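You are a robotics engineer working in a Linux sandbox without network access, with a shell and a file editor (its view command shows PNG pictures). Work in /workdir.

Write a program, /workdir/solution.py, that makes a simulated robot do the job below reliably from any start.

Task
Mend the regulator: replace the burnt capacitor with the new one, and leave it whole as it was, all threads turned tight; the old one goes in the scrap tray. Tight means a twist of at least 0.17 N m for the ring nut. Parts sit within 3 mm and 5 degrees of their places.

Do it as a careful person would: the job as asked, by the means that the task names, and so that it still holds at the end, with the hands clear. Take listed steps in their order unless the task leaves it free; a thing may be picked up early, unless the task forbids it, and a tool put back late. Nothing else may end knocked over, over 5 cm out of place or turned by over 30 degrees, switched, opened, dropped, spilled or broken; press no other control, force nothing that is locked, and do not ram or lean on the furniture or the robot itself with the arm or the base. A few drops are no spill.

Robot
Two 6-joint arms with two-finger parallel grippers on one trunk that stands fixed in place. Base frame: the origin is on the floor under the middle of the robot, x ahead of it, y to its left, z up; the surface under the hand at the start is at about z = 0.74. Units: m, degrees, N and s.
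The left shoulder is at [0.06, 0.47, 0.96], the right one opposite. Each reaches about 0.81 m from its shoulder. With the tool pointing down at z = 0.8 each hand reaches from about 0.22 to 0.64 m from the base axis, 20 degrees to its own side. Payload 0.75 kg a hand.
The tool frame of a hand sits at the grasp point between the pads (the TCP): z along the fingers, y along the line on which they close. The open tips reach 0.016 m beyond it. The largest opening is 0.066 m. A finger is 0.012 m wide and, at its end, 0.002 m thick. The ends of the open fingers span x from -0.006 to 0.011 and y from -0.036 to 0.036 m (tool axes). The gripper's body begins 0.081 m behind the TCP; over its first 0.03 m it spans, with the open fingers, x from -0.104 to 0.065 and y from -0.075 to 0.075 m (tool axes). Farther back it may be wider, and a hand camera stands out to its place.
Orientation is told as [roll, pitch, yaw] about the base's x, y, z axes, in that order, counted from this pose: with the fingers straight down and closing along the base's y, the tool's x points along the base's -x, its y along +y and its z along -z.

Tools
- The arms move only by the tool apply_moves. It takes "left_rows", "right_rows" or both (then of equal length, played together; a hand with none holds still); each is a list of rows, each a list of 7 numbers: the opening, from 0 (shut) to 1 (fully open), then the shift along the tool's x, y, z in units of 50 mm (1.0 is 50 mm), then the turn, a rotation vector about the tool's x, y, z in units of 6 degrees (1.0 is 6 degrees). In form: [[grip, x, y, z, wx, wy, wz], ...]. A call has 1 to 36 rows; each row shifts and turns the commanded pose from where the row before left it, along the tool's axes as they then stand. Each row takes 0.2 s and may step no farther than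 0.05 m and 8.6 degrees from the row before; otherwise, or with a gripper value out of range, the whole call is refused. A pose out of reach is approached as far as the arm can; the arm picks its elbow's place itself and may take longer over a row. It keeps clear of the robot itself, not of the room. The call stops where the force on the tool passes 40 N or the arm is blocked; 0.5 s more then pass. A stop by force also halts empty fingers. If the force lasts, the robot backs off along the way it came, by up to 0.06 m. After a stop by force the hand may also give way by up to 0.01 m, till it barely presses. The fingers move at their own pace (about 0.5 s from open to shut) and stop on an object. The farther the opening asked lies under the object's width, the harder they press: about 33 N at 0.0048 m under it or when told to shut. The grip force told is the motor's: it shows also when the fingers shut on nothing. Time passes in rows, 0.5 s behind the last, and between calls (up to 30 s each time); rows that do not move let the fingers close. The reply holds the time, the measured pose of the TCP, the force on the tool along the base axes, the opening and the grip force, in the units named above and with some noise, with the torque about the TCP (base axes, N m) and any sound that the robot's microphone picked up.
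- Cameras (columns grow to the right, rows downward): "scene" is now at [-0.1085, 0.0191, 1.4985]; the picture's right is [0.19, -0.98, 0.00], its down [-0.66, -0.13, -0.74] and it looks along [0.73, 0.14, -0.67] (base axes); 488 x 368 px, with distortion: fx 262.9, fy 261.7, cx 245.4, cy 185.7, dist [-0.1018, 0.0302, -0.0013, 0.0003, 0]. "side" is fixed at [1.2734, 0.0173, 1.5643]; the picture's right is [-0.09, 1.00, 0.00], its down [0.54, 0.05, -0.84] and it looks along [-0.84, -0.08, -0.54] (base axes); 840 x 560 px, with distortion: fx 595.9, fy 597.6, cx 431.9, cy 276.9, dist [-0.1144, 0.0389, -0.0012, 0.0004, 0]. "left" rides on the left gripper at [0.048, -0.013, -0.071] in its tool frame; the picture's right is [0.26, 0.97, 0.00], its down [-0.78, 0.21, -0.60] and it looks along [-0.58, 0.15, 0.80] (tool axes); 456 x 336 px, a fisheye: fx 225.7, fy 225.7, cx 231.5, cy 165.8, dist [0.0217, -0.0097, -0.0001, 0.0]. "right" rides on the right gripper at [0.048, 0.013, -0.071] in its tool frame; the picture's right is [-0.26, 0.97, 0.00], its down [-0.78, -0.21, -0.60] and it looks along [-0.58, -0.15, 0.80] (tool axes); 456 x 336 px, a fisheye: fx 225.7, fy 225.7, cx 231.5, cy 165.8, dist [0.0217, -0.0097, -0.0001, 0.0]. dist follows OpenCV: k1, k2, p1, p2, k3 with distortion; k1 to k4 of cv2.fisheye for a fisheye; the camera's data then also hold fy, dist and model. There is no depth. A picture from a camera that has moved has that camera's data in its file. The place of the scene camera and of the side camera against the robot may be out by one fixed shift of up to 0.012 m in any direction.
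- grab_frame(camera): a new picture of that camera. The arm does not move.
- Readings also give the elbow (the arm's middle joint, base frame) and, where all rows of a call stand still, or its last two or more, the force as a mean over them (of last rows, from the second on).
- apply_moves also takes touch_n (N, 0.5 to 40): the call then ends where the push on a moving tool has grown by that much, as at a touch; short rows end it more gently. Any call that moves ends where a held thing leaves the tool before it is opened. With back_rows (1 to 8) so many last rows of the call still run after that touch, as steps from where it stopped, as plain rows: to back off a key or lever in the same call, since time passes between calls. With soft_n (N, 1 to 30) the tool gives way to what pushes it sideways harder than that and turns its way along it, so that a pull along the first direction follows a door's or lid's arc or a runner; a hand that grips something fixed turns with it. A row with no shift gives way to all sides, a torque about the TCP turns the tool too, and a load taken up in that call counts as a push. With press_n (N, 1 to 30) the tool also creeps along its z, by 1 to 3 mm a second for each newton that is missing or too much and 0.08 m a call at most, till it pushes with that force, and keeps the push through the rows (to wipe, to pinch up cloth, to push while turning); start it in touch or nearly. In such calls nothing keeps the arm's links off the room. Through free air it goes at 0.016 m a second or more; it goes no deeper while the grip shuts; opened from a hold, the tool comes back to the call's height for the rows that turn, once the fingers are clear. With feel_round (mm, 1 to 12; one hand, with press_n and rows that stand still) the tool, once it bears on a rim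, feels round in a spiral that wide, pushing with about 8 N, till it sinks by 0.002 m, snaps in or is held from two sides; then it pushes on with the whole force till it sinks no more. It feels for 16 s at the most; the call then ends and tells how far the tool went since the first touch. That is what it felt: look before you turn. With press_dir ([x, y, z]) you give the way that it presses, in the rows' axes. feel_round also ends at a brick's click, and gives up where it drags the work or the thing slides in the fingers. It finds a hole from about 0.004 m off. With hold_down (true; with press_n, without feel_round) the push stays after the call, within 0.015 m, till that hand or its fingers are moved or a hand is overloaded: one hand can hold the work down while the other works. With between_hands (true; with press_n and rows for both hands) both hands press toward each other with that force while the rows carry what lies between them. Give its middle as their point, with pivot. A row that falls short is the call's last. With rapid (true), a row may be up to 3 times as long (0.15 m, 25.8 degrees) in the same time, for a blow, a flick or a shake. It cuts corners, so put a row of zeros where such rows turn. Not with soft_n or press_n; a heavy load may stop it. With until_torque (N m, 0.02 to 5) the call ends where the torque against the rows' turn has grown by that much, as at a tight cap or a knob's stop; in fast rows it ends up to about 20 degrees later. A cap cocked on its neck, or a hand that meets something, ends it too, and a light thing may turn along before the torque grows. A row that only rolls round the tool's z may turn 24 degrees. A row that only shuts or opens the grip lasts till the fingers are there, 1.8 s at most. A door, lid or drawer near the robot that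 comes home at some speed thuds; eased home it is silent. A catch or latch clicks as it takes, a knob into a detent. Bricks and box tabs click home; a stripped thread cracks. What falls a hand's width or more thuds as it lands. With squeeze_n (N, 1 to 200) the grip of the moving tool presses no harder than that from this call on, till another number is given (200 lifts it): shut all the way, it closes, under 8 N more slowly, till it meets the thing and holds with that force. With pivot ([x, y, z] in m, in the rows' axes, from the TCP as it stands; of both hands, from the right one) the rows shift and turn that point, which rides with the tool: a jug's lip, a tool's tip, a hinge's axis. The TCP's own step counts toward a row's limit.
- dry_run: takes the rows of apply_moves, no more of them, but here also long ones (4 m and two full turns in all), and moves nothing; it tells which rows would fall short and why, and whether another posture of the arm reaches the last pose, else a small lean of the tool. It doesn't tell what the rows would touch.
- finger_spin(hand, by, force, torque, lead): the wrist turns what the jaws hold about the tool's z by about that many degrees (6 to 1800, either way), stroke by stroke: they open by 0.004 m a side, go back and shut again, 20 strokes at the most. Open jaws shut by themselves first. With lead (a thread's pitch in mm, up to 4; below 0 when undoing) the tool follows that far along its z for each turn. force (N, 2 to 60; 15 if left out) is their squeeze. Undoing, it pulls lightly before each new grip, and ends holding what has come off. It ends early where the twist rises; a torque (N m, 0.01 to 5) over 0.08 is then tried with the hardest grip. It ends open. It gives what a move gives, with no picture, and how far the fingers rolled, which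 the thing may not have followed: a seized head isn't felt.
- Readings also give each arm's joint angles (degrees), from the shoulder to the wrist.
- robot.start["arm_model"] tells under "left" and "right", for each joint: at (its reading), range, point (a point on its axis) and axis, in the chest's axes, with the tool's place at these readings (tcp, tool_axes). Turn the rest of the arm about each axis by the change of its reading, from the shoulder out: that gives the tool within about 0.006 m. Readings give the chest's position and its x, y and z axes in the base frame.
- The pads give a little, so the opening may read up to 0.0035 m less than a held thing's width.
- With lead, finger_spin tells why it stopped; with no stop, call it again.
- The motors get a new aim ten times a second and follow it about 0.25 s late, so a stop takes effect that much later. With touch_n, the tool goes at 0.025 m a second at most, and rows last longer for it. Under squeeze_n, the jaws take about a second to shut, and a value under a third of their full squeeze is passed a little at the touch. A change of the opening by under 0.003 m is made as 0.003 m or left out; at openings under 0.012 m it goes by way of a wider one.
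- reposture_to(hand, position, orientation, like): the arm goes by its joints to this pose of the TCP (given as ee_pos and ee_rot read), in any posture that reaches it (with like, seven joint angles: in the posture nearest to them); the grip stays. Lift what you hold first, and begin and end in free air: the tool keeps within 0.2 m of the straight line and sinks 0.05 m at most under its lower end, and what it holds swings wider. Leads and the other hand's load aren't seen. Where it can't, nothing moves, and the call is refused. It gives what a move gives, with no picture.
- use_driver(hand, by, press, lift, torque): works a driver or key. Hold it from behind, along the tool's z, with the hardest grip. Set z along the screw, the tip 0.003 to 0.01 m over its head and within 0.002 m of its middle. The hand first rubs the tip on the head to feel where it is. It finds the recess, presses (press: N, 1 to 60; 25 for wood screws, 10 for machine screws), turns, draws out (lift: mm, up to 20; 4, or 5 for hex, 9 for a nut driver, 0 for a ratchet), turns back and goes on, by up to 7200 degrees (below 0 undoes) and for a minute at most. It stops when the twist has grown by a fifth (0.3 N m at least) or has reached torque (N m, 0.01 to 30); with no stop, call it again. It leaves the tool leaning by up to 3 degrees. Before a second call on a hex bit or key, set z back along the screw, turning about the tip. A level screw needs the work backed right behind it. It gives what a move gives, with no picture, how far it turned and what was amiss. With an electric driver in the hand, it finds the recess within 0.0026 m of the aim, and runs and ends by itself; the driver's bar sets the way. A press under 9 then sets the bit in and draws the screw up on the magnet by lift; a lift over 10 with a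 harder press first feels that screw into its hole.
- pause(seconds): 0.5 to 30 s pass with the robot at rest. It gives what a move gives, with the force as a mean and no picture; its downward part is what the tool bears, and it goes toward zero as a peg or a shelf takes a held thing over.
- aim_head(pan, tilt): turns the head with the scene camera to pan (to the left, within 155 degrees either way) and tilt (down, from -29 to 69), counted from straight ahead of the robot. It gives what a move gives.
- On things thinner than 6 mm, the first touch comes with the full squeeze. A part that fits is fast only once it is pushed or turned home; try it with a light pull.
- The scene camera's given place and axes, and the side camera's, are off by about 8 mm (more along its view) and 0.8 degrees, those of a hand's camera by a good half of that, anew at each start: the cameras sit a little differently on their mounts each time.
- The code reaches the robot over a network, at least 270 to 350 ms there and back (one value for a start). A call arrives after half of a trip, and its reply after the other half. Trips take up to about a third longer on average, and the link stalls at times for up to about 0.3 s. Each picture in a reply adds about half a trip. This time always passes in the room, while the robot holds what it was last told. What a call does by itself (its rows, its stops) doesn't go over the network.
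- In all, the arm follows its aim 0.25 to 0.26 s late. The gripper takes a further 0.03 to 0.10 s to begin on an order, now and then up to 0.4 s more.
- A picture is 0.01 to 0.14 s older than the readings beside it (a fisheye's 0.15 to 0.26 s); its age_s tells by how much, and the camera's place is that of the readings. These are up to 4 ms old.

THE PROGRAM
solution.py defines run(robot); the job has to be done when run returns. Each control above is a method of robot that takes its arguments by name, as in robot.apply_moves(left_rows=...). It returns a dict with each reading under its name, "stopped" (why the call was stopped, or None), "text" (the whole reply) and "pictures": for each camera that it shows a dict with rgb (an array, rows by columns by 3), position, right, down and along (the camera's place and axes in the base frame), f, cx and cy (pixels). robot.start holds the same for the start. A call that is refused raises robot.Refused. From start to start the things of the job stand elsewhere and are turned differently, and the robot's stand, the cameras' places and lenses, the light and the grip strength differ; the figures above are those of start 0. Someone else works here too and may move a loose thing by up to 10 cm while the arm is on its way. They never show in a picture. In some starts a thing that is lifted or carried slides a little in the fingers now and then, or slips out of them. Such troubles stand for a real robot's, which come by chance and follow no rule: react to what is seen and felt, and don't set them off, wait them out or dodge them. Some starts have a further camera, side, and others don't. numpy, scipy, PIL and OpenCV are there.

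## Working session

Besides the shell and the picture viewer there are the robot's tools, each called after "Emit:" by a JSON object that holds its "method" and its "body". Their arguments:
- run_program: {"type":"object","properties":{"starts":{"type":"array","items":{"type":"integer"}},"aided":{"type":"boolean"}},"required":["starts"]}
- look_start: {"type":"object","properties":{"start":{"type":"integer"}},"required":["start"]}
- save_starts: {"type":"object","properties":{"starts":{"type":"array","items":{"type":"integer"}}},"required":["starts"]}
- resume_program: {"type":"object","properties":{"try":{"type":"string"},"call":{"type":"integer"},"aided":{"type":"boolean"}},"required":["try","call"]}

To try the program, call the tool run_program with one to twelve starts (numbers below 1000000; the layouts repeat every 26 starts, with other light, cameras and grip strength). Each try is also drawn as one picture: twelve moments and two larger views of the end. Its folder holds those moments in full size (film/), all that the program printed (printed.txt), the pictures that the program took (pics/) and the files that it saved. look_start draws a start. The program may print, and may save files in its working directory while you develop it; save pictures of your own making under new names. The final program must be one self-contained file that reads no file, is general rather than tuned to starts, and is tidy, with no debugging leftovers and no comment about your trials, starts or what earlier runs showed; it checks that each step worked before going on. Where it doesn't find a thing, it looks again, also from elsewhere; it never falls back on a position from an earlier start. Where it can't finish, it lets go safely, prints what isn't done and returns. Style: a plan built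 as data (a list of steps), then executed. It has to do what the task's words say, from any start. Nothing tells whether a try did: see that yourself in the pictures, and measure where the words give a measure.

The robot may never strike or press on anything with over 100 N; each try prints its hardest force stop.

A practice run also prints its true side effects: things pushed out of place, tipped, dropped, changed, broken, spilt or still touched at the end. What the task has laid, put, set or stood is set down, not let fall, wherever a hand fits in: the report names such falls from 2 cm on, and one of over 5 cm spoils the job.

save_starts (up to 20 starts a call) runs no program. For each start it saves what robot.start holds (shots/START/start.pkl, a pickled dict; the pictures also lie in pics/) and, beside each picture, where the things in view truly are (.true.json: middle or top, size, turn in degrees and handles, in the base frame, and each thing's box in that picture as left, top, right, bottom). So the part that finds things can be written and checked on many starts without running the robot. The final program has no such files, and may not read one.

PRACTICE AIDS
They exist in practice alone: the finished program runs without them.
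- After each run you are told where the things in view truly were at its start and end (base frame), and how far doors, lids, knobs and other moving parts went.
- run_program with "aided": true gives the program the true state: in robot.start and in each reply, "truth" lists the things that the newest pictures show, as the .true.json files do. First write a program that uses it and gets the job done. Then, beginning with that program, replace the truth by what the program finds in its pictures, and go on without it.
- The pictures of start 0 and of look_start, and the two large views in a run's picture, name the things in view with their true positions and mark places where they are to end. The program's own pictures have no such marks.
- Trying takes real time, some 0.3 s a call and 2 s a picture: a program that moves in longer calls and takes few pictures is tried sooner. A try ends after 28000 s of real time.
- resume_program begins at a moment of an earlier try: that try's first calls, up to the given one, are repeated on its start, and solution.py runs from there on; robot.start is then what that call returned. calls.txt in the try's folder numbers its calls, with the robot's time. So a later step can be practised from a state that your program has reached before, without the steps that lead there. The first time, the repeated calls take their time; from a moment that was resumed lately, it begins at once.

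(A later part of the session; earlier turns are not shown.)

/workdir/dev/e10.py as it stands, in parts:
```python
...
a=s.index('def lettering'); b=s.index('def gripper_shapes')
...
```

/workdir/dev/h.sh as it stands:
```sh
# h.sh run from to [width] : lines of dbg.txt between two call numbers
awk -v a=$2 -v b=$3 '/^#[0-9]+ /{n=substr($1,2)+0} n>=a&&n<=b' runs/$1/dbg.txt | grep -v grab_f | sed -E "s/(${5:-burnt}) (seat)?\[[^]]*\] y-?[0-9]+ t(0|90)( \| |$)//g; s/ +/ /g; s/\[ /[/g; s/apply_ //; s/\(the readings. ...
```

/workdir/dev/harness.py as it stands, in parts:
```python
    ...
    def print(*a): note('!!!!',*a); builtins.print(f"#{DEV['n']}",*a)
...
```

```bash
cd /workdir; sh dev/h.sh 057_start89 6 24 220 nothing
```

```text
 T: cover seat[0 0 0] y0 t0 | new c [427 -25 766] y-90 t0 | nut seat[0 0 0] y0 t0 | knob seat[0 0 0] y0 t0 | regul [442 115 764] y-90 t0
 search board [521.9 104.8 740. ][0. 0. -90.6] 0.67 0.3s
 search regulator [435.4 104. 764. ][0. 0. -90.5] 0.69 1.2s
 search tray [432.3 -131.2 764. ][0. 0. -89.5] 0.74 0.2s
 search new capacitor [418.1 -35.4 764. ][0. 0. -94.7] 0.79 0.4s
== checkpoint 6 survey
===== bring ()
#7 t=20.2 L17 [439.6 113.5 893.8][-0.3 9.6 89.5] F[-10.9 10.3 -0.5] T[-13 -30 -1] w65.9 g0 
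 T: cover seat[0 0 0] y0 t0 | new c [427 -25 766] y-90 t0 | nut seat[0 0 0] y0 t0 | knob seat[0 0 0] y0 t0 | regul [442 115 764] y-90 t0
 search regulator [440.6 115.6 764. ][0. 0. -90.4] 0.9 3.7s
 look left regulator True {'board': 0.59, 'regul': 0.91} eps [-0.1 -0.1 -0.1 0. -0. 0. ] rel [12.4 -7. -0.8 1. 0.4 -0.1] err [2.4 1. -0.8]
#9 t=27.2 L5 [443.7 116.7 850.1][0.3 9.9 89.5] F[0.4 -0.6 4.8] T[26 24 -9] w65.9 g0 
 T: cover seat[0 0 0] y0 t0 | new c [427 -25 766] y-90 t0 | nut seat[0 0 0] y0 t0 | knob seat[0 0 0] y0 t0 | regul [442 115 764] y-90 t0
 look left regulator True {'board': 0.76, 'regul': 0.89} eps [0. 0. -0.1 0. -0.1 -0. ] rel [-0.1 0.1 -0.2 0.1 0.1 -0. ] err [2.7 1. -0.9]
#11 t=29.8 L4 [444.1 117. 847.2][0.3 9.8 89.4] F[-0.9 -0.4 4.3] T[24 21 -4] w65.9 g0 
#12 t=32.3 L8 [444.5 117. 798.4][-0.3 10.1 89. ] F[2.1 -1.1 5.4] T[22 24 -4] w65.9 g0 
#13 t=34.1 L1 [444.4 117.1 798.2][-0.3 10.1 89. ] F[0.4 0.2 5.6] T[18 30 -5] w57.0 g33 
#14 t=36.3 L7 [445.7 116.2 815.6][-0.2 10.1 88.9] F[0.9 -1.5 -10.4] T[-24 -22 8] w57.0 g32 
#15 t=39.9 L15 [314.3 -17.1 844.6][-0.4 9.6 89.6] F[4.8 -9.2 0.1] T[25 18 -3] w0.0 g25 STOP stopped in row 12 (left hand): the held thing left the tool; the commanded pose is now the measured ['stopped in row 12 (left ha
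#16 pause t=41.2 seconds=0.5 
!!!! bring: the regulator slipped out of the fingers
== checkpoint 16 trouble
#17 t=49.5 L33 [301.7 9. 871. ][0.1 -0.1 -62.1] F[7.5 -13.6 -3.2] T[-14 -13 3] w65.9 g0 
 T: cover seat[-1 5 -11] y0 t90 | new c [427 -25 766] y-90 t0 | nut seat[-1 -15 -26] y0 t90 | knob seat[0 -30 -39] y0 t90 | regul [281 16 740] y-88 t90
 search regulator [303.7 20. 740. ][0. 0. -87.9] 0.21 23.5s
 look left regulator False {'board': 0.64, 'tray': 0.6, 'new c': 0.5} eps [-0.4 0. 0.6 -0.2 0. 0. ] rel [2.4 -1.7 1. 0.1 -0.5 1. ] err [33.4 -33.8 -2.3]
#19 t=78.2 L11 [320.3 121. 913.7][-0.2 -0.2 -62.4] F[8.4 -11.8 -2.8] T[-16 -25 -2] w65.9 g0 
 T: cover seat[-1 5 -11] y0 t90 | new c [427 -25 766] y-90 t0 | nut seat[-1 -15 -26] y0 t90 | knob seat[0 -30 -39] y0 t90 | regul [281 16 740] y-88 t90
 search regulator [299.7 58.1 740. ][0. 0. 78.6] 0.12 11.1s
 look left regulator False {'board': 0.57, 'tray': 0.54, 'new c': 0.69} eps [0.1 0.3 0.9 -0.2 0.1 -0. ] rel [0.2 0.8 0.8 -0.2 -0.2 -0.2] err [33.4 -33.8 -2.3]
#21 t=94.5 L11 [196.7 56.4 905.3][0.2 0.3 -63.1] F[-4.5 11.2 -1.6] T[-32 0 6] w65.9 g0 
 T: cover seat[-1 5 -11] y0 t90 | new c [427 -25 766] y-90 t0 | nut seat[-1 -15 -26] y0 t90 | knob seat[0 -30 -39] y0 t90 | regul [281 16 740] y-88 t90
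 search regulator [302.2 9.1 740. ][0. 0. -86.6] 0.23 11.1s
 look left regulator False {'board': 0.73, 'tray': 0.64, 'new c': 0.78} eps [-0.3 -0. 0.2 -0.1 0. -0.1] rel [0.6 -0.6 -0.6 0.1 0.1 -0.1] err [33.4 -33.8 -2.3]
#23 t=110.4 L9 [301. 11.1 905.8][-0.1 0.5 -62.3] F[-8.2 15.9 -1.8] T[-24 -25 2] w65.9 g0 
 T: cover seat[-1 5 -11] y0 t90 | new c [427 -25 766] y-90 t0 | nut seat[-1 -15 -26] y0 t90 | knob seat[0 -30 -39] y0 t90 | regul [281 16 740] y-88 t90
 search regulator [301.7 5.9 740. ][0. 0. 92.4] 0.21 16.8s
 look left regulator False {'board': 0.64, 'tray': 0.56, 'new c': 0.61} eps [0.1 -0.6 0.7 -0.1 0. -0. ] rel [0.4 0. 0.7 -0. -0. 0.1] err [33.4 -33.8 -2.3]
!!!! bring: the regulator was not found
== checkpoint 24 trouble
```

```bash
cd /workdir; for s in 91:279 92:260 96:269; do n=${s#*:}; echo "--- $s"; sh dev/h.sh 057_start${s%:*} $((n-17)) $((n+12)) 200 | sed -E 's/cover \[[^|]*\| //; s/\| nut[^|]*\| knob[^|]*//'; done
```

```text
--- 91:279
#262 t=515.7 R10 [309.9 -23.2 828.2][0.3 35.2 -93.5] F[1.5 1.1 5. ] T[-11 15 28] w34.8 g32 
 T: new c seat[3 2 51] y1 t0 | regul [310 -24 740] y-93 t0
 grip new capacitor 0.77 moved [0.2 -0. -1.1 0.1 0. -0. ] seat [-8.2 -0.1 32. ]
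 look right regulator True {'board': 0.59, 'tray': 0.91, 'regul': 0.58, 'nut': 0.63, 'knob': 0.49} eps [0.4 0.3 -0.6 -0.1 -0. -0.1] rel [0.7 2.2 -1. 0.1 -0.2 0. ] err [-1.6 -6.1 -1. ]
#264 t=518.6 R5 [309.4 -20. 798.7][0.1 35.3 -93.7] F[0.5 -0.3 2.5] T[5 28 14] w34.8 g34 
 T: new c seat[0 -1 22] y1 t0 | regul [310 -24 740] y-93 t0
 grip new capacitor 0.79 moved [0. -0. -0.1 0.1 -0. -0. ] seat [-8.1 -0.1 31.9]
 look right regulator True {'board': 0.67, 'regul': 0.65, 'knob': 0.54} eps [-0.5 -0.2 -1. -0. -0.1 0. ] rel [0.2 -0.8 -0.6 0.1 0.1 -0.1] err [-1.7 -6.6 -0.8]
#266 t=521.9 R7 [307.1 -19.9 784.2][-0.1 35.2 -93.6] F[-4.4 -5.8 5.2] T[-4 19 23] w34.8 g33 
#267 t=523.7 R5 [310.3 -19. 789.7][0.7 35.3 -93.2] F[2.9 3.9 -8.3] T[4 16 4] w34.8 g33 
#268 t=525.6 R5 [309.5 -20.3 784.5][0.6 35.1 -93.5] F[-1.7 -1.1 2. ] T[1 2 -8] w34.8 g33 
#269 t=527.3 R4 [307.5 -21.1 784.2][-0. 34.7 -93.6] F[4.6 7.4 -6.9] T[-6 -28 -10] w34.8 g33 
#270 t=529.2 R5 [308.6 -19.3 789.7][0.5 35.5 -93. ] F[6. 9.3 -8.4] T[-5 -4 6] w34.8 g34 
#271 t=531.1 R5 [308. -21.7 785.4][0.1 34.9 -93.8] F[-0.2 -0.4 2.6] T[4 21 7] w34.8 g34 
#272 t=532.7 R4 [308.7 -21.8 785.1][0.2 35. -93.5] F[-2.2 -4. 3.5] T[-4 -7 8] w34.8 g33 
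#273 t=534.4 R4 [310.7 -19.8 787.6][0.4 35. -93.3] F[-2.1 -1.8 -4.5] T[4 -21 -22] w34.8 g33 
#274 t=536.1 R4 [308.9 -21.4 785.7][0.1 35.1 -93.9] F[6.1 8.2 -6.7] T[3 26 12] w34.8 g33 
#275 t=538.9 R10 [310.1 -18. 780.4][0.6 36. -93.4] F[-0.8 -3.6 11.6] T[6 14 18] w34.8 g33 
#276 t=541.6 R9 [309.8 -18.5 780.5][0.6 35.3 -93.5] F[-1.7 -2.2 12.1] T[39 5 -20] w34.8 g34 
#277 t=544.7 R11 [309.7 -19.6 780.1][0.4 35.7 -93.4] F[2.8 2.3 21.3] T[38 -23 -9] w34.8 g33 
#278 t=549.3 R18 [305.3 -23.3 804.5][0.2 34.8 -92.8] F[3.1 5.1 -7.2] T[-4 -7 11] w34.8 g33 
 T: new c seat[-3 -4 29] y2 t2 | regul [310 -29 740] y-94 t0
 grip new capacitor 0.64 moved [0. -0. -0.2 0.1 0. -0. ] seat [-8.1 -0.1 31.7]
 look right regulator True {'board': 0.63, 'regul': 0.61, 'knob': 0.55} eps [0.3 1.1 -0.3 -0. -0. 0.1] rel [-5.5 -0. 0.6 -0.1 -0. 1.1] err [-1.4 -5.8 -0.9]
!!!! refit new capacitor: the new capacitor does not go home
== checkpoint 279 trouble
#280 t=552.6 R7 [307.3 -22.2 837.7][0.4 34.8 -92.7] F[1.9 3. -8. ] T[12 -18 -22] w34.8 g33 
#281 t=554.4 R4 [309.5 -24.9 826.1][0.2 35.4 -94.6] F[0.4 1.1 4. ] T[-12 17 25] w34.8 g33 
 T: new c seat[0 -1 50] y1 t2 | regul [310 -29 740] y-94 t0
 grip new capacitor 0.77 moved [0.1 -0. -0.2 0.1 -0. -0. ] seat [-8. -0.1 31.5]
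 look right regulator True {'board': 0.58, 'tray': 0.91, 'regul': 0.59, 'nut': 0.7, 'knob': 0.53} eps [0.3 0.2 -0.3 -0. -0. 0. ] rel [0.4 -0.2 -0.1 0. 0. 0. ] err [-1.3 -6.4 -1. ]
#283 t=557.0 R4 [307.5 -26.3 793.8][0.3 35.1 -94.9] F[2. 0.5 4.1] T[0 20 25] w34.8 g33 
 T: new c seat[1 -1 18] y0 t2 | regul [310 -29 740] y-94 t0
 grip new capacitor 0.74 moved [0.1 0. -0.1 0.1 -0. -0. ] seat [-7.9 -0.1 31.4]
 look right regulator True {'board': 0.72, 'tray': 0.54, 'regul': 0.63, 'knob': 0.61} eps [0.1 -0.3 -0.4 0. -0. 0.1] rel [0.4 0.1 -0.1 0. 0.1 -0. ] err [-1.4 -6.6 -0.9]
#285 t=560.0 R6 [310.5 -26.2 787.2][0.2 35.2 -94.7] F[-5.7 -5.4 5.2] T[-2 2 13] w34.8 g33 
#286 t=561.6 R4 [310.2 -26.3 786.3][0.6 35.3 -94.4] F[3.5 2.5 1.8] T[1 20 25] w34.8 g33 
#287 t=563.3 R4 [310.2 -27.5 785.8][0.7 34.9 -94.4] F[3.2 2.7 -3.3] T[5 21 7] w34.8 g33 
#288 t=564.9 R4 [309.1 -27.4 785.6][0.6 34.8 -94.4] F[3.3 2.5 -3.8] T[4 5 1] w34.8 g33 
#289 t=567.8 R10 [310.2 -23.9 779.1][0.3 35.9 -95. ] F[1.5 -0.2 9.2] T[6 29 35] w34.8 g34 
#290 t=570.3 R8 [309.8 -24.7 777. ][0.4 35.2 -94.7] F[0. -1.1 12.1] T[11 -31 -21] w34.8 g33 
#291 t=573.5 R12 [307.8 -28.8 775. ][0.7 34.6 -94.7] F[1.2 2. 16.5] T[17 -14 -7] w34.8 g33 ['heard: snap']
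--- 92:260
 T: new c [527 25 766] y-90 t0 | regul [295 -34 740] y-92 t0
 search new capacitor [536.8 25. 764. ][0. 0. -89.9] 0.56 1.5s
 look left new capacitor True {'board': 0.66, 'tray': 0.79, 'regul': 0.53, 'knob': 0.83, 'new c': 0.46} eps [0.2 0.8 0.8 -0. 0.1 0. ] rel [-0.5 -0.7 0.7 -0.3 0.1 0.7] err [10.9 2. 0. ]
#244 t=472.4 L7 [536.2 41.1 818.9][0.2 41.7 89.8] F[-15.3 9.8 3.9] T[16 11 -22] w66.0 g0 
 T: new c [527 25 766] y-90 t0 | regul [295 -34 740] y-92 t0
 search new capacitor [537.2 24.3 764. ][0. 0. -88.3] 0.53 2.4s
 look left new capacitor True {'board': 0.71, 'tray': 0.78, 'regul': 0.51, 'nut': 0.73, 'knob': 0.83, 'new c': 0.47} eps [0.3 0.8 1. 0. -0. -0. ] rel [-0.7 1.7 0.6 0.1 0. -2.8] err [10.2 1.6 2.8]
#246 t=477.9 L6 [539.9 41.8 797.8][-0.1 41.9 92.9] F[3.9 -1. 4. ] T[8 11 -24] w53.7 g0 
#247 t=479.6 L4 [538.1 42.4 794.9][0.1 42. 93. ] F[21.1 -12.1 -6.5] T[12 8 -25] w53.7 g0 
#248 t=481.3 L4 [536. 39.8 798.5][0. 42.2 92.7] F[18.2 -11.6 -9.1] T[-4 16 -10] w53.7 g0 
#249 t=483.0 L1 [535.7 39.7 798.6][-0.3 42.2 92.6] F[15.6 -7.8 -1.8] T[7 -6 0] w35.4 g33 
#250 t=485.3 L7 [536.1 39.6 823.6][-0.5 42.2 92.5] F[4. -3.1 -8.7] T[-12 -12 20] w35.4 g33 
#251 t=488.9 L14 [303.9 2.8 827.1][-0.9 42.1 87.1] F[1.5 -1.1 5.8] T[4 13 -26] w34.7 g31 
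 T: new c seat[-1 -2 45] y1 t3 | regul [295 -34 740] y-92 t0
 grip new capacitor 0.6 moved [-1.5 -0. 0.2 0. 0. -0. ] seat [-13.6 0. 33.2]
 look left regulator True {'board': 0.65, 'regul': 0.52, 'knob': 0.83} eps [-0.4 0.2 -0.6 0. 0.1 -0.1] rel [-0.4 -0.6 -1.7 -0.1 0.1 0. ] err [8.9 0.9 0. ]
#253 t=492.6 L4 [305. -0.7 799.7][-0.4 42.5 87.9] F[-2.1 3.1 3.2] T[-2 12 -25] w34.7 g31 
 T: new c seat[3 0 20] y1 t2 | regul [295 -34 740] y-92 t0
 grip new capacitor 0.51 moved [-0.1 -0. -0.1 0. 0. -0. ] seat [-13.7 0. 33.1]
 look left regulator True {'board': 0.69, 'regul': 0.48, 'knob': 0.79} eps [0. -0. -0.5 -0. 0. 0. ] rel [0.1 0.1 -0. 0.1 0. 0.2] err [9.1 0.8 -0.1]
#255 t=496.8 L7 [305.3 1.2 790.4][0.1 42.2 88.2] F[-3.8 4.6 5.2] T[11 -17 3] w34.7 g32 
#256 t=499.7 L10 [306.8 -1.5 784.9][-1.2 42.8 86.7] F[3.3 -3. 6. ] T[-13 -2 -23] w34.7 g32 
#257 t=502.4 L9 [307. -1.6 784.9][-1. 42.8 86.9] F[-4.5 3. 17.5] T[-21 -40 20] w34.7 g31 
#258 t=505.4 L11 [307. -1.2 784.8][-1.1 42.7 87.3] F[0.5 -2.3 24.6] T[-15 -56 3] w34.7 g32 
#259 t=509.9 L18 [307.4 3.1 814.3][-1.8 42. 87.5] F[2.3 -3.6 -8.5] T[2 -13 22] w34.7 g32 
 T: new c seat[6 4 35] y0 t2 | regul [294 -27 740] y-91 t0
 grip new capacitor 0.59 moved [0. 0.1 0.4 0. -0. 0. ] seat [-13.7 0.1 33.6]
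 look left regulator True {'board': 0.75, 'regul': 0.51, 'knob': 0.82} eps [-0.2 -1.3 -1. 0. -0.1 -0.1] rel [7.8 0.8 -0.6 0.2 0. -0.9] err [9.7 0.2 -0.3]
!!!! refit new capacitor: the new capacitor does not go home
== checkpoint 260 trouble
#261 t=513.8 L7 [306.5 1.9 843.7][-2. 41.9 86.8] F[-0.5 -0.1 -7.8] T[-5 -16 24] w34.7 g31 
#262 t=515.4 L4 [303.7 6.2 830.3][0.1 42.3 88.5] F[1.8 -2.5 2.7] T[5 13 -28] w34.7 g31 
 T: new c seat[1 0 51] y1 t2 | regul [294 -27 740] y-91 t0
 grip new capacitor 0.7 moved [-0.1 0. 0.2 0. -0. 0. ] seat [-13.8 0.1 33.8]
 look left regulator True {'board': 0.64, 'regul': 0.53, 'knob': 0.85} eps [-0.1 -0.1 -0.5 -0. 0.1 0. ] rel [-0.3 0.3 0.4 -0.2 -0.1 -0.1] err [9.5 1.1 -0.1]
#264 t=519.6 L5 [304.4 9. 799.3][0.2 42.2 89.3] F[1.2 -0.5 2. ] T[-12 22 -12] w34.7 g32 
 T: new c seat[-1 1 19] y1 t2 | regul [294 -27 740] y-91 t0
 grip new capacitor 0.5 moved [-0. -0. -0.2 0. 0. -0. ] seat [-13.9 0.1 33.6]
 look left regulator True {'board': 0.82, 'regul': 0.49, 'knob': 0.84} eps [0. 0. -0.4 0.1 -0.1 -0.1] rel [0.2 0.1 -0.1 0.2 0.2 -0.1] err [9.6 1.5 -0.1]
#266 t=523.9 L7 [303.8 7.7 789.5][-0. 42. 89.] F[-5.2 8.3 5.9] T[7 -3 -8] w34.7 g31 
#267 t=525.6 L4 [304.4 6.3 790.7][-0.6 42.5 88.4] F[-2.4 3.1 3.5] T[13 -20 4] w34.7 g32 
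#268 t=527.2 L4 [304.5 6.2 790.7][-0.6 42.5 88.5] F[3.6 -4.7 0. ] T[10 -16 -1] w34.7 g32 
#269 t=528.9 L4 [303.5 8.9 789.4][0.1 42. 88.5] F[1.3 -3.6 -2.3] T[10 -16 15] w34.7 g32 
#270 t=530.5 L4 [304. 8.1 789.7][0. 42.3 88.7] F[1.8 -0.8 -1.6] T[-5 10 -28] w34.7 g32 
#271 t=533.3 L10 [306.3 6.2 783.1][-0.4 42.5 88.8] F[-2.6 3.5 8. ] T[-4 -8 -2] w34.7 g31 
#272 t=535.8 L8 [304.3 7.6 778.8][-0.2 42.2 89. ] F[-1.1 1.1 13.4] T[-6 -33 10] w34.7 g32 ['heard: snap']
--- 96:269
#252 t=485.3 R5 [478.1 -36.6 820.3][-0.1 34.7 -90.2] F[-6.9 -6. 3.3] T[-19 25 27] w65.8 g0 
 T: new c [477 -25 766] y-90 t0 | regul [307 -36 740] y-91 t0
 look right new capacitor True {'board': 0.7, 'tray': 0.71, 'regul': 0.7, 'new c': 0.61} eps [0.6 1.1 -0.1 0. -0.1 0. ] rel [0.1 0.1 -0.3 0. 0. 0.3] err [0.8 1.2 -0.7]
#254 t=488.3 R6 [478.6 -36.4 798.5][0.2 34.9 -90.7] F[2.1 1. 3.5] T[-17 18 29] w53.8 g0 
#255 t=490.1 R1 [478.3 -36.3 798.1][-0. 35. -90.8] F[2.7 0.5 3.5] T[-12 6 16] w34.8 g33 
#256 t=492.4 R7 [477.6 -36.3 817.3][0.2 35.1 -90.7] F[12.4 8.1 -6.2] T[-8 28 24] w34.8 g33 
#257 t=495.7 R12 [310.7 -28.1 828.8][0.9 35.2 -91. ] F[-0.1 0.7 3.1] T[-3 -13 9] w34.8 g33 
 T: new c seat[5 4 50] y0 t1 | regul [307 -36 740] y-91 t0
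 grip new capacitor 0.75 moved [0.3 0.1 0. 0.1 -0. -0. ] seat [-7.9 0.1 33.5]
 look right regulator True {'board': 0.91, 'regul': 0.65, 'nut': 0.92, 'knob': 0.66} eps [0.1 -0.7 -0.6 -0.2 -0. -0.1] rel [2.7 0.2 -0.9 -0. -0.3 -0.2] err [0.2 1.4 -0.5]
#259 t=498.5 R5 [307.8 -25.1 798.9][-0. 34.2 -92. ] F[-4.5 -8.7 4.8] T[-9 26 29] w34.8 g33 
 T: new c seat[0 2 21] y0 t1 | regul [307 -36 740] y-91 t0
 grip new capacitor 0.86 moved [0.1 0.1 -0.1 0.1 -0. -0. ] seat [-7.8 0.2 33.4]
 look right regulator True {'board': 0.91, 'regul': 0.67, 'knob': 0.62} eps [-0.1 -0.8 -0.1 0. -0.1 0. ] rel [0.2 0.1 0.4 0.1 0.2 -0.2] err [-0. 1.4 -0.4]
#261 t=501.8 R7 [306.4 -23.5 787.9][-0. 35.4 -91.5] F[0. 0.6 3.3] T[-4 -19 -3] w34.8 g33 
#262 t=503.5 R4 [306.5 -24.3 786.9][0.1 35.3 -91.6] F[6.2 8.9 -5.7] T[-6 25 30] w34.8 g33 
#263 t=505.2 R4 [307.6 -25.4 789.2][0.6 35.1 -91.2] F[4.9 8.7 -9.9] T[5 -26 -31] w34.8 g33 
#264 t=506.9 R4 [307.6 -25.8 788.9][0.5 35.1 -91.4] F[-0.8 -0.7 2. ] T[4 -4 -10] w34.8 g33 
#265 t=509.8 R10 [308. -24.2 783. ][-0.3 35.2 -92.4] F[-4.4 -6.3 12.8] T[19 -3 -20] w34.8 g33 
#266 t=512.4 R9 [308.3 -24. 782.7][-0.2 35.6 -92.6] F[-2.3 -3.6 15.3] T[34 62 6] w34.8 g33 
#267 t=515.5 R11 [308.6 -23.7 782.6][0.7 35.5 -91.3] F[2.6 1.1 21.6] T[36 66 32] w34.8 g33 
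#268 t=520.1 R18 [306.5 -26.5 810.1][1.8 35.1 -88.9] F[1.6 3. -7.2] T[-7 -27 -4] w34.8 g33 
 T: new c seat[-2 0 32] y0 t2 | regul [307 -39 740] y-89 t0
 grip new capacitor 0.82 moved [0.3 0. -0.6 0.1 0. -0. ] seat [-7.5 0.2 32.8]
 look right regulator True {'board': 0.9, 'regul': 0.71, 'knob': 0.64} eps [-0. -0.1 -0.2 -0.1 -0.1 -0. ] rel [-3.1 0.3 -0.2 -0. -0.1 -1.9] err [0. 2. -0.5]
!!!! refit new capacitor: the new capacitor does not go home
== checkpoint 269 trouble
#270 t=523.4 R7 [306.9 -25.7 841.1][1.7 34.9 -89.1] F[-0.5 1.1 -8.4] T[13 -23 -27] w34.8 g33 
#271 t=525.1 R4 [304. -25.8 830.2][0.5 35.1 -89.2] F[-0.2 1.3 4. ] T[-1 -38 -12] w34.8 g33 
 T: new c seat[-2 -3 52] y1 t1 | regul [307 -39 740] y-89 t0
 grip new capacitor 0.83 moved [-0.1 0. 0.1 0.1 -0. -0. ] seat [-7.6 0.2 32.9]
 look right regulator True {'board': 0.92, 'regul': 0.69, 'nut': 0.97, 'knob': 0.65} eps [0.1 -0.4 -0.5 -0. -0. -0. ] rel [0.2 0.2 -0.4 -0. 0.1 0.1] err [-0.1 1.8 -0.6]
#273 t=528.0 R5 [304.2 -27.9 797.3][0.1 35. -89.5] F[0.9 2.1 4.4] T[-6 23 29] w34.8 g33 
 T: new c seat[-1 -3 20] y0 t1 | regul [307 -39 740] y-89 t0
 grip new capacitor 0.86 moved [-0. 0. -0. 0. -0. -0.] seat [-7.6 0.2 32.9]
 look right regulator True {'board': 0.91, 'regul': 0.68, 'knob': 0.62} eps [0.1 -0.3 -0. 0.1 -0.1 0. ] rel [-0.3 0.1 0.5 0.1 0.2 -0.1] err [-0.1 1.7 -0.4]
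#275 t=531.3 R7 [306.5 -30.2 786.7][0.3 35.3 -89.5] F[-3.3 -3.9 4.9] T[-1 22 30] w34.8 g33 
#276 t=533.1 R4 [307.1 -31.6 785.7][0.2 34.7 -89.9] F[-3.2 -3.9 0.5] T[8 32 17] w34.8 g33 
#277 t=534.8 R4 [307.2 -29.1 787.6][0.4 34.9 -89.7] F[-4. -3.8 -2.3] T[4 -3 -19] w34.8 g33 
#278 t=537.5 R9 [306.8 -28. 780.5][0.2 35.2 -89.9] F[-1.9 -2.5 9.8] T[20 24 6] w34.8 g33 
#279 t=540.0 R8 [306.3 -29. 778.7][0.2 35.4 -89.9] F[-3. -1.7 12.9] T[31 -9 -29] w34.8 g32 
#280 t=542.9 R10 [305.7 -29.8 776.8][0.3 35. -89.7] F[1.6 3.3 18.5] T[16 -4 -2] w34.8 g33 ['heard: snap']
#281 t=544.8 R4 [304.9 -30.4 777.3][0.4 34.7 -89.4] F[4.9 6.2 0.4] T[-7 30 24] w34.8 g33 
```

```bash
cd /workdir; for f in $(grep -l "slipped out" runs/0[3-5]*/printed.txt); do d=$(dirname $f); grep -q INJECT $f && inj=INJ || inj=; echo "$(basename $d) $inj: $(grep "slipped out" $f | sed -E 's/the (.*) slipped.*/\1/' | tr '\n' ';') -> $(tail -1 $f | cut -c1-40)"; done; ls -d runs/0[3-5]* | wc -l
```

```text
032_start24 : #331 refit nut: nut; -> #597 The regulator is mended.
034_start5 : #19 bring: regulator; -> #525 The regulator is mended.
039_start37 INJ: #41 remove knob: knob; -> #529 The regulator is mended.
039_start38 INJ: #43 remove knob: knob; -> #655 Not done: refit knob, replace, with
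039_start39 INJ: #199 remove nut: nut;#307 refit cover: cover; -> #561 The regulator is mended.
039_start40 INJ: #253 refit new capacitor: new capacitor; -> #327 Not done: refit new capacitor, refi
039_start41 INJ: #236 remove burnt capacitor: burnt capacitor; -> #259 Not done: remove burnt capacitor, r
039_start42 INJ: #209 remove cover: cover;#482 refit knob: knob; -> #535 The regulator is mended.
041_start43 INJ: #256 refit new capacitor: new capacitor; -> #521 The regulator is mended.
041_start44 INJ: #260 refit new capacitor: new capacitor; -> #431 Not done: refit new capacitor, refi
041_start45 INJ: #304 refit nut: nut; -> #1990 Not done: fasten, refit knob, repl
041_start46 INJ: #230 remove burnt capacitor: burnt capacitor; -> #255 Not done: remove burnt capacitor, r
041_start47 INJ: #490 replace: regulator; -> #565 Not done: replace, withdraw
041_start48 INJ: #237 remove burnt capacitor: burnt capacitor; -> #263 Not done: remove burnt capacitor, r
045_start0 : #18 bring: regulator; -> <run_path>.Trouble: the fingers missed t
048_start64 : replace: regulator; -> The regulator is mended.
048_start65 : bring: regulator;replace: regulator; -> The regulator is mended.
055_start77 : replace: regulator; -> The regulator is mended.
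055_start81 : bring: regulator;bring: regulator; -> The regulator is mended.
057_start89 : #16 bring: regulator; -> #82 Not done: bring, remove knob, remove
057_start93 : #282 refit cover: cover; -> #530 The regulator is mended.
139
```

```bash
cd /workdir; for f in $(grep -l "regulator slipped out" runs/0[3-5]*/dbg.txt); do echo "--- $f"; grep -B4 -A6 "regulator slipped out" $f | grep -E "STOP|T:|g3[0-9] $" | sed -E 's/ +/ /g; s/\[ /[/g; s/.*(regul \[.*)/   \1/; s/F\[.*STOP stopped in/ /; s/F\[.*//; s/\(left hand.*//' | cut -c1-120; done
```

```text
--- runs/034_start5/dbg.txt
#18 apply_ t=46.3 L17 [444.3 120.9 854.2][-0.1 9.3 90.2]   row 6 
   regul [490 166 764] y-89 t0
--- runs/041_start47/dbg.txt
   regul [331 6 740] y-91 t27
--- runs/045_start0/dbg.txt
#17 apply_ t=42.0 L7 [456.4 213.1 828.9][-1.6 11. 89.3]   row 7 
   regul [448 213 764] y-90 t0
--- runs/057_start89/dbg.txt
#15 apply_ t=39.9 L15 [314.3 -17.1 844.6][-0.4 9.6 89.6]   row 12 
   regul [281 16 740] y-88 t90
```

```bash
cd /workdir; sed -n 40,106p dev/g1.py; cat dev/v1.py; cat dev/off.py
```

```text
    return np.asarray(points) @ T[:3, :3].T + T[:3, 3]


def unit(v):
    return v / (np.linalg.norm(v, axis=-1, keepdims=True) + 1e-12)


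def rotvec(R):
    return Rotation.from_matrix(R).as_rotvec()


def nudged(T, d):
    """T shifted by d[:3] and turned by d[3:] about its own origin, both in the outer axes."""
    return frame(T[:3, 3] + d[:3], Rotation.from_rotvec(d[3:]).as_matrix() @ T[:3, :3])


def between(A, B):
    """The nudge that takes A to B."""
    return np.r_[B[:3, 3] - A[:3, 3], rotvec(B[:3, :3] @ A[:3, :3].T)]


def gap(A, B):
    """Distance (m) and angle (degrees) between two poses."""
    d = between(A, B)
    return np.linalg.norm(d[:3]), np.degrees(np.linalg.norm(d[3:]))


def yaw_of(T):
    return np.degrees(np.arctan2(T[1, 0] - T[0, 1], T[0, 0] + T[1, 1]))


def tilt_of(T):
    return np.degrees(np.arccos(np.clip(T[2, 2], -1, 1)))


def standing(x, y, z, yaw):
    return shift(x, y, z) @ turn('z', yaw)


def wrap(degrees, period=360.0):
    return (degrees + period / 2) % period - period / 2


def nearest_rotation(M):
    u, _, vt = np.linalg.svd(np.asarray(M, float))
    return u @ vt


def spread(mm, degrees):
    """Standard deviations of a pose, as a nudge."""
    return np.r_[np.broadcast_to(mm, 3) * MM, np.radians(np.broadcast_to(degrees, 3))]


def variance(*spreads):
    return np.diag(np.concatenate(spreads) ** 2)


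def up(pose, mm):
    return shift(z=mm * MM) @ pose


def slid(A, B):
    """A, slid and turned on a level surface to lie as near to B as it can."""
    return nudged(A, between(A, B) * [1, 1, 0, 0, 0, 1])


DOWN = frame(R=np.diag([-1.0, 1.0, -1.0]))


# ---------------------------------------------------------------- pictures

def features(rgb):
    """Log brightness and two log colour ratios; shadows hardly change the ratios."""
    v = np.log(np.asarray(rgb, np.float32) + 20.0)
    return np.stack([v.mean(-1), 4 * (v[..., 0] - v[..., 1]), 3 * (v[..., 1] - v[..., 2])], -1)


COLOURS = {
    'unknown': (128, 128, 128), 'table': (200, 170, 128), 'board': (150, 126, 110), 'cream': (215, 213, 185),
    'slate': (80, 84, 92), 'black': (42, 42, 44), 'brass': (175, 135, 55), 'red': (200, 52, 52),
    'green': (58, 118, 78), 'white': (225, 223, 210), 'blue': (45, 85, 160),
    'board edge': (110, 88, 62), 'brown': (125, 82, 58), 'polished brass': (215, 185, 90), 'gloss': (42, 42, 44),
    'hole': (105, 88, 62), 'ink': (150, 150, 135), 'red ink': (210, 160, 140), 'shaded cream': (165, 158, 130),
}
GLARE = {'polished brass': (235, 232, 220), 'gloss': (130, 130, 140), 'shaded cream': COLOURS['cream']}
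MATERIALS = list(COLOURS)
SHADES = features([(colour, GLARE.get(name, colour)) for name, colour in COLOURS.items()])


class Picture:
    def __init__(self, data):
        self.data = data
        self.rgb = np.asarray(data['rgb'])
        self.size = self.rgb.shape[:2]
        self.smooth = cv2.GaussianBlur(self.rgb.astype(np.float32), (0, 0), 0.7)
        self.told = frame(data['position'], nearest_rotation(np.array([data[k] for k in ('right', 'down', 'along')]).T))
        self.blocked = np.zeros(self.size, bool)
        if data['model'] == 'fisheye':
            v, u = np.indices(self.size)
            self.blocked = np.hypot(u - data['cx'], v - data['cy']) > 1.04 * data['f']

    def project(self, X):
        """Pixels of points that are given in the camera's axes."""
        d, k = self.data, self.data['dist']
        if d['model'] == 'fisheye':
            r = np.hypot(X[..., 0], X[..., 1]) + 1e-12
            th = np.arctan2(r, X[..., 2])
            t2 = np.minimum(th * th, 3.0)
            s = th * (1 + t2 * (k[0] + t2 * (k[1] + t2 * (k[2] + t2 * k[3])))) / r
            a, b = X[..., 0] * s, X[..., 1] * s
        else:
            z = np.maximum(X[..., 2], 1e-3)
            x, y = X[..., 0] / z, X[..., 1] / z
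            r2 = np.minimum(x * x + y * y, 4.0)
            s = 1 + r2 * (k[0] + r2 * (k[1] + r2 * k[4]))
            a = x * s + 2 * k[2] * x * y + k[3] * (r2 + 2 * x * x)
            b = y * s + k[2] * (r2 + 2 * y * y) + 2 * k[3] * x * y
        return np.stack([d['f'] * a + d['cx'], d['fy'] * b + d['cy']], -1)

    def open_at(self, uv):
        """Which pixels lie inside the picture and clear of the fingers."""
        u, v = np.round(uv[..., 0]).astype(int), np.round(uv[..., 1]).astype(int)
        inside = (u > 2) & (u < self.size[1] - 3) & (v > 2) & (v < self.size[0] - 3)
        return inside & ~self.blocked[np.where(inside, v, 0), np.where(inside, u, 0)]

    def hiding(self, hulls):
        """This picture with the convex hulls of some sets of points (in the camera's axes) blocked out."""
        mask, t = np.zeros(self.size, np.uint8), np.linspace(0, 1, 6)[:, None, None, None]
        for corners in hulls:
            points = (corners[None, :, None] * t + corners[None, None, :] * (1 - t)).reshape(-1, 3)
            points = points[points[:, 2] > 0.005]
            if len(points):
                cv2.fillConvexPoly(mask, cv2.convexHull(np.round(self.project(points)).astype(np.int32)), 1)
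        pic = copy.copy(self)
        pic.blocked = self.blocked | (cv2.dilate(mask, np.ones((5, 5), np.uint8)) > 0)
        return pic

    def sample(self, uv):
        flat = uv.reshape(-1, uv.shape[-2], 2).astype(np.float32)
        return cv2.remap(self.smooth, flat, None, cv2.INTER_LINEAR, borderMode=cv2.BORDER_REPLICATE).reshape(*uv.shape[:-1], 3)


# ---------------------------------------------------------------- shapes (sizes in mm)

def corners(lo, hi):
    return np.array(list(itertools.product(*zip(lo, hi))))


class Box:
    """A block. Its edges are sampled every step (never, if that is 0), leaving out rounded corners."""

    def __init__(self, x, y, z, material, step=3.0, sides=None, corner=0.0):
        self.lo, self.hi = np.array([x, y, z], float).T * MM
        self.materials = np.array([MATERIALS.index(m) for m in (sides or material, sides or material, material)])
        points, along = [np.zeros((0, 3))], [np.zeros((0, 3))]
        for a in range(0 if not step else 2 if corner else 3):
            lo, hi = self.lo[a] + corner * MM, self.hi[a] - corner * MM
            n = max(1, int((hi - lo) / (step * MM)))
            for i in (self.lo, self.hi):
                for j in (self.lo, self.hi):
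                    p = np.empty((n, 3))
                    p[:, a] = lo + (np.arange(n) + 0.5) / n * (hi - lo)
                    p[:, (a + 1) % 3], p[:, (a + 2) % 3] = i[(a + 1) % 3], j[(a + 2) % 3]
                    points.append(p)
                    along.append(np.tile(np.eye(3)[a], (n, 1)))
        self.points, self.along = np.vstack(points), np.vstack(along)

    def edges(self, eye):
        return self.points, self.along

    def hit(self, eye, rays):
        rays = np.where(abs(rays) < 1e-9, 1e-9, rays)
        a, b = (self.lo - eye) / rays, (self.hi - eye) / rays
        near = np.minimum(a, b)
        t = near.max(1)
        return np.where((t < np.maximum(a, b).min(1)) & (t > 0), t, np.inf), near.argmax(1)


class Drum:
    """An upright cylinder."""

    def __init__(self, radius, z, material, step=1.5, x=0.0, sides=None):
        self.centre, self.radius, self.z = np.array([x, 0.0]) * MM, radius * MM, np.array(z, float) * MM
        self.materials, self.step = np.array([MATERIALS.index(m) for m in (sides or material, sides or material, material)]), step

    def edges(self, eye):
        if not self.step:
            return np.zeros((0, 3)), np.zeros((0, 3))
        n = max(8, int(2 * np.pi * self.radius / (self.step * MM)))
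        m = max(1, int((self.z[1] - self.z[0]) / (self.step * MM)))
        ring = np.arange(n) * 2 * np.pi / n
        d = eye[:2] - self.centre
        side = np.arctan2(d[1], d[0]) + np.array([-1, 1]) * np.arccos(min(1.0, self.radius / (np.hypot(*d) + 1e-9)))
        a = np.r_[ring, ring, np.repeat(side, m)]
        z = np.r_[np.repeat(self.z, n), np.tile(self.z[0] + (np.arange(m) + 0.5) / m * (self.z[1] - self.z[0]), 2)]
        along = np.c_[-np.sin(a), np.cos(a), 0 * a]
        along[2 * n:] = UP
        return np.c_[self.centre + self.radius * np.c_[np.cos(a), np.sin(a)], z], along

    def hit(self, eye, rays):
        o = eye[:2] - self.centre
        a, b = (rays[:, :2] ** 2).sum(1) + 1e-12, rays[:, :2] @ o
        disc = b * b - a * (o @ o - self.radius ** 2)
        root = np.sqrt(np.maximum(disc, 0))
        caps = (self.z - eye[2]) / np.where(abs(rays[:, 2:]) < 1e-9, 1e-9, rays[:, 2:])
        wall = (-b - root) / a
        t = np.maximum(wall, caps.min(1))
        inside = (disc > 0) & (t < np.minimum((-b + root) / a, caps.max(1))) & (t > 0)
        return np.where(inside, t, np.inf), np.where(wall == t, 0, 2)


class Placed:
    """A shape at a pose within a larger whole."""

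    def __init__(self, shape, pose):
        self.shape, self.pose, self.back, self.materials = shape, pose, inv(pose), shape.materials

    def edges(self, eye):
        points, along = self.shape.edges(apply(self.back, eye))
        return apply(self.pose, points), along @ self.pose[:3, :3].T

    def hit(self, eye, rays):
        return self.shape.hit(apply(self.back, eye), rays @ self.pose[:3, :3])


def cast(scene, eye, rays):
    """Range, material and a face number of what each ray meets first. A scene is a list of (shapes, pose)."""
    depth, material, face = np.full(len(rays), np.inf), np.zeros(len(rays), int), np.zeros(len(rays), int)
    for shapes, pose in scene:
        o, r = apply(inv(pose), eye), rays @ pose[:3, :3]
        for shape in shapes:
            t, f = shape.hit(o, r)
            nearer = t < depth
            depth[nearer], material[nearer], face[nearer] = t[nearer], shape.materials[f[nearer]], f[nearer]
    return depth, material, face


# ---------------------------------------------------------------- finding things by their edges

def outline(pic, camera, shapes, pose, scene, clip=True):
    """The edge points of some shapes that the camera should see, in the shapes' axes, with the way that
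    they run and the change of colour across them, without and with glare (zero where it isn't known)."""
    eye = camera[:3, 3]
    parts = [s.edges(apply(inv(pose), eye)) for s in shapes]
    P, D = np.vstack([p for p, _ in parts]), np.vstack([d for _, d in parts])
    if clip:
        keep = pic.open_at(pic.project(apply(inv(camera) @ pose, P)))
        P, D = P[keep], D[keep]
    if not len(P):
        return P, D, np.zeros((0, 2, 3))
    rays = apply(pose, P) - eye
    dist = np.linalg.norm(rays, axis=1)
    rays = unit(rays)
    across = np.cross(rays, D @ pose[:3, :3].T)
    n, wide = len(P), 1.2 / pic.data['f'] * unit(across)
    depth, material, face = (v.reshape(3, n) for v in cast(scene, eye, np.vstack([rays + wide, rays - wide, rays])))
    jump = abs(np.minimum(depth[0], 9) - np.minimum(depth[1], 9)) > 0.03 * dist
    step = (material[0] != material[1]) | (face[0] != face[1]) | jump
    keep = (depth[2] > dist - 0.7 * MM) & step & (np.linalg.norm(across, axis=1) > 0.15) & (depth[:2].min(0) > 0.9 * dist)
    change = (SHADES[material[0]] - SHADES[material[1]]) * (material[:2] > 0).all(0)[:, None, None]
    return P[keep], D[keep], change[keep]


def image_edges(pic, T, P, D):
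    """Pixels, tangents and normals of edge points under the pose T (shapes in the camera's axes)."""
    X = apply(T, P)
    uv = pic.project(X)
    tangent = unit(pic.project(X + 1e-4 * D @ T[:3, :3].T) - uv)
    return uv, tangent, np.c_[-tangent[:, 1], tangent[:, 0]]


def likeness(step, change):
    """How much a measured colour step looks like the edge that is expected: 0 to 1."""
    step, size = step[..., None, :], np.linalg.norm(change, axis=-1)
    along = (step * unit(change)).sum(-1)
    cosine = along / (np.linalg.norm(step, axis=-1) + 1e-6)
    known = np.tanh(np.maximum(along, 0) / (0.1 + 0.25 * size)) * np.clip(cosine / 0.6, 0, 1)
    return np.where(size > 0, known, 0.5 * np.tanh(abs(step[..., 0]) / 0.12)).max(-1)


def match_edges(pic, uv, tangent, normal, change, reach):
    """For each point, the best edge within reach along its normal: its place in the picture and its likeness."""
    s = np.arange(-2 * reach - 4, 2 * reach + 5) / 2
    line = uv[:, None] + s[None, :, None] * normal[:, None]
    colour = sum(pic.sample(line + k * tangent[:, None]) for k in (-1.3, 0, 1.3)) / 3
    shade = features(colour)
    like = likeness(shade[:, 8:] - shade[:, :-8], change[:, None]) * pic.open_at(line[:, 4:-4])
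    strength = np.linalg.norm(colour[:, 4:-2] - colour[:, 2:-4], axis=-1)
    mid, s, rows = strength[:, 1:-1], s[4:-4], np.arange(len(uv))
    like = like * ((mid >= strength[:, 2:]) & (mid > strength[:, :-2]))
    i = (like * np.sqrt(mid / (mid.max(1, keepdims=True) + 1e-6)) * np.exp(-0.5 * (s / reach) ** 2)).argmax(1)
    a, b, c = (strength[rows, i + k] for k in range(3))
    offset = s[i] + 0.5 * np.clip(0.5 * (a - c) / np.minimum(a - 2 * b + c, -1e-9), -1, 1)
    return uv + offset[:, None] * normal, like[rows, i]


def agreement(pic, camera, shapes, pose, scene):
    """How well the picture bears out some shapes at a pose (0 to 1).
    Edges of every direction have to agree, so that a thing that has slid along its length scores low."""
    P, D, change = outline(pic, camera, shapes, pose, scene)
    if len(P) < 12:
        return 0.0
    uv, tangent, normal = image_edges(pic, inv(camera) @ pose, P, D)
    target, like = match_edges(pic, uv, tangent, normal, change, 2)
    hit = like * np.exp(-0.5 * ((target - uv) ** 2).sum(1) / 1.2 ** 2)
    glare = (pic.sample(uv[:, None] + [[-2], [2]] * normal[:, None])[..., 1] > 232).all(1)
    best = np.maximum(hit, np.where(glare, 0.25, np.where(change[:, 0].any(1), 1.0, 0.5)))
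    angles = np.arange(12) * np.pi / 12
    share = (normal @ [np.cos(angles), np.sin(angles)]) ** 4 + 0.02
    return float((hit.sum() / best.sum() + (hit @ share / (best @ share)).min()) / 2)


class Fit:
    """One rigid thing in a fit: its shapes, its pose, and where it was believed to be."""

    def __init__(self, shapes, pose):
        self.shapes, self.pose, self.prior = shapes, pose, pose


def refine(pic, tool, mount, things, cov, backdrop, reaches):
    """Moves the tool (a Fit that carries the camera at mount) and the things till their edges lie on the picture's.
    Takes the covariance of their poses, and gives what is left of it."""
    fits, weight = [tool] + things, np.linalg.inv(cov)
    for reach in reaches:
        scene = [(t.shapes, t.pose) for t in things] + backdrop
        found = []
        for t in things:
            P, D, change = outline(pic, tool.pose @ mount, t.shapes, t.pose, scene)
            if len(P):
                uv, tangent, normal = image_edges(pic, inv(tool.pose @ mount) @ t.pose, P, D)
                found.append((t, P, normal, *match_edges(pic, uv, tangent, normal, change, reach)))
        for _ in range(3):
            A, b = weight.copy(), weight @ np.concatenate([between(f.pose, f.prior) for f in fits])
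            view = inv(tool.pose @ mount)
            for t, P, normal, target, like in found:
                W = apply(t.pose, P)
                uv = pic.project(apply(view, W))
                miss = ((target - uv) * normal).sum(1)
                g = np.stack([((pic.project(apply(view, W + 1e-5 * e)) - uv) * normal).sum(1) / 1e-5 for e in np.eye(3)], 1)
                J, k = np.zeros((len(P), len(b))), 6 * fits.index(t)
                J[:, :6] = -np.c_[g, np.cross(W - tool.pose[:3, 3], g)]
                J[:, k:k + 6] = np.c_[g, np.cross(W - t.pose[:3, 3], g)]
                w = like ** 2 / (1 + (miss / (0.3 * reach)) ** 2) / (0.75 * reach) ** 2
                A += J.T @ (J * w[:, None])
                b += J.T @ (w * miss)
            cov = np.linalg.inv(A)
            for f, d in zip(fits, (cov @ b).reshape(-1, 6)):
                f.pose = nudged(f.pose, d)
    return cov


def scan(pic, camera, shapes, around, radius, swing, backdrop, allowed, count=4):
    """Scores and likeliest poses of a thing at allowed places within a radius and a swing of yaw (degrees) of a pose."""
    eye, view = camera[:3, 3], inv(camera)
    far = np.linalg.norm(around[:3, 3] - eye)
    size = max(np.linalg.norm(s.edges(eye)[0][:, :2], axis=1).max(initial=0) for s in shapes)
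    pixels = np.clip(0.3 * size * pic.data['f'] / far, 1.5, 3.5)
    fine, shade = pixels * far / pic.data['f'], features(cv2.GaussianBlur(pic.smooth, (0, 0), 0.3 * pixels))
    n = int(np.ceil(min(radius, 0.15 * far) / fine))
    square = lambda k: np.mgrid[-k:k + 1, -k:k + 1].reshape(2, -1).T
    offsets, tile = fine * square(n), fine * (2 * n + 1)
    turns = int(np.radians(swing) * size / fine)
    found = []
    for centre in tile * square(int(round(radius / tile))):
        moves = centre + offsets
        moves = moves[(np.linalg.norm(moves, axis=1) <= radius) & allowed(around[:3, 3] + moves @ np.eye(2, 3))]
        outlined = None
        for yaw in np.linspace(-swing, swing, 2 * turns + 3)[1:-1] if len(moves) else []:
            pose = nudged(around, np.r_[centre, 0, 0, 0, np.radians(yaw)])
            if outlined is None or yaw > outlined + 25:
                edges = outline(pic, camera, shapes, pose, [(shapes, pose)] + backdrop, clip=False)
                known = np.flatnonzero(edges[2][:, 0].any(1))
                P, D, change = (e[known[::len(known) // 70 + 1]] for e in edges)
                outlined = yaw
            if len(P) < 12:
                continue
            normal = 0.7 * pixels * image_edges(pic, view @ pose, P, D)[2]
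            uv = pic.project((apply(view @ pose, P) + ((moves - centre) @ view[:3, :2].T)[:, None]).astype(np.float32))
            sides = [cv2.remap(shade, (uv + k * normal).astype(np.float32), None, cv2.INTER_NEAREST) for k in (1, -1)]
            score = np.where(pic.open_at(uv), likeness(sides[0] - sides[1], change), 0.2).mean(1)
            found += [(score[i], nudged(pose, np.r_[moves[i] - centre, 0, 0, 0, 0])) for i in np.argsort(score)[-2:]]
    best = []
    for score, pose in sorted(found, key=lambda f: -f[0])[:200]:
        if len(best) < count and all(gap(pose, b)[0] > 2.5 * fine for _, b in best):
            best.append((score, pose))
    return best
import sys; sys.path.insert(0,'/workdir/dev')
exec(''.join(open('/workdir/dev/'+f).read() for f in ('g1.py','v1.py','f1.py','m1.py','w1.py','b1.py','j1.py','harness.py')))
Bench.look,Bench.align,Bench.check_grip,Bench.picture,Bench.search,Bench.inspect=_look,_align,_grip,_picture,_search,_inspect
print=builtins.print
class FakeRobot:
    def __init__(s,st): s.start=pickle.load(open(f'/workdir/shots/{st}/start.pkl','rb'))
class FakeLink: pass
START=pickle.load(open('/workdir/shots/0/start.pkl','rb'))
def loadk(f):
    """bench, hand, target, pic, truth as they were before that look"""
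    data,side,target,a,before,hs,truth,*cov=pickle.load(open(f,'rb'))
    link=FakeLink(); link.hands=[]
    for s,(q,off,looked,w,m,*rest) in zip(('left','right'),hs):
        h=Hand.__new__(Hand); h.side=s; h.arm=Arm(START,s); h.q,h.offset,h.width,h.mount=q,off,w,m; h.read=h.arm.forward(q); h.skew=rest[0] if cov else off; h.looked=looked if cov else True; link.hands.append(h)
    b=Bench(link); H={h.side:h for h in link.hands}
    for n,(host,seat,rest) in before.items():
        b[n].host=H.get(host) or (b[host] if host else None); b[n].seat=seat
        if cov: b[n].rest=rest
        elif host is None and seat is not None: b.place(b[n],seat,2,2)
    if cov: b.cov=cov[0]
    else: b.cov[:12,:12]*=0.02
    hand=H[side]; pic=without_fingers(Picture(data),hand.mount,hand.width); b.picture=lambda h:pic
    return b,hand,b[target],pic,{n:p for n,(p,t) in tposes(truth).items() if t<3}
```

```bash
cd /workdir; ls runs/057_start89/*.jpg runs/041_start47/l_49*.jpg runs/041_start47/l_50*.jpg; python3 - <<'EOF'
import cv2,numpy as np,glob
fs=sorted(glob.glob('runs/057_start89/l_0[12]*.jpg'))[1:5]+sorted(glob.glob('runs/041_start47/l_49*.jpg'))[:2]
ims=[cv2.resize(cv2.imread(f),None,fx=.7,fy=.7,interpolation=cv2.INTER_AREA) for f in fs]
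cv2.imwrite('v/a.png',np.vstack([np.hstack(ims[i:i+3]) for i in (0,3)]));print(fs)
EOF
```

```text
runs/041_start47/l_493.jpg
runs/041_start47/l_495.jpg
runs/041_start47/l_497.jpg
runs/041_start47/l_499.jpg
runs/041_start47/l_501.jpg
runs/041_start47/l_503.jpg
runs/041_start47/l_505.jpg
runs/041_start47/l_507.jpg
runs/041_start47/l_509.jpg
runs/057_start89/l_008.jpg
runs/057_start89/l_010.jpg
runs/057_start89/l_018.jpg
runs/057_start89/l_020.jpg
runs/057_start89/l_022.jpg
runs/057_start89/l_024.jpg
runs/057_start89/l_026.jpg
runs/057_start89/l_028.jpg
runs/057_start89/l_030.jpg
runs/057_start89/l_032.jpg
runs/057_start89/l_034.jpg
runs/057_start89/l_036.jpg
runs/057_start89/l_038.jpg
runs/057_start89/l_040.jpg
runs/057_start89/l_042.jpg
runs/057_start89/l_044.jpg
runs/057_start89/l_046.jpg
runs/057_start89/l_048.jpg
runs/057_start89/l_050.jpg
runs/057_start89/l_052.jpg
runs/057_start89/l_054.jpg
runs/057_start89/l_056.jpg
runs/057_start89/l_058.jpg
runs/057_start89/l_060.jpg
runs/057_start89/l_062.jpg
runs/057_start89/l_064.jpg
runs/057_start89/l_066.jpg
runs/057_start89/l_068.jpg
runs/057_start89/l_070.jpg
runs/057_start89/l_072.jpg
runs/057_start89/l_074.jpg
runs/057_start89/l_076.jpg
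runs/057_start89/l_078.jpg
runs/057_start89/l_080.jpg
['runs/057_start89/l_018.jpg', 'runs/057_start89/l_020.jpg', 'runs/057_start89/l_022.jpg', 'runs/057_start89/l_024.jpg', 'runs/041_start47/l_493.jpg', 'runs/041_start47/l_495.jpg']
```

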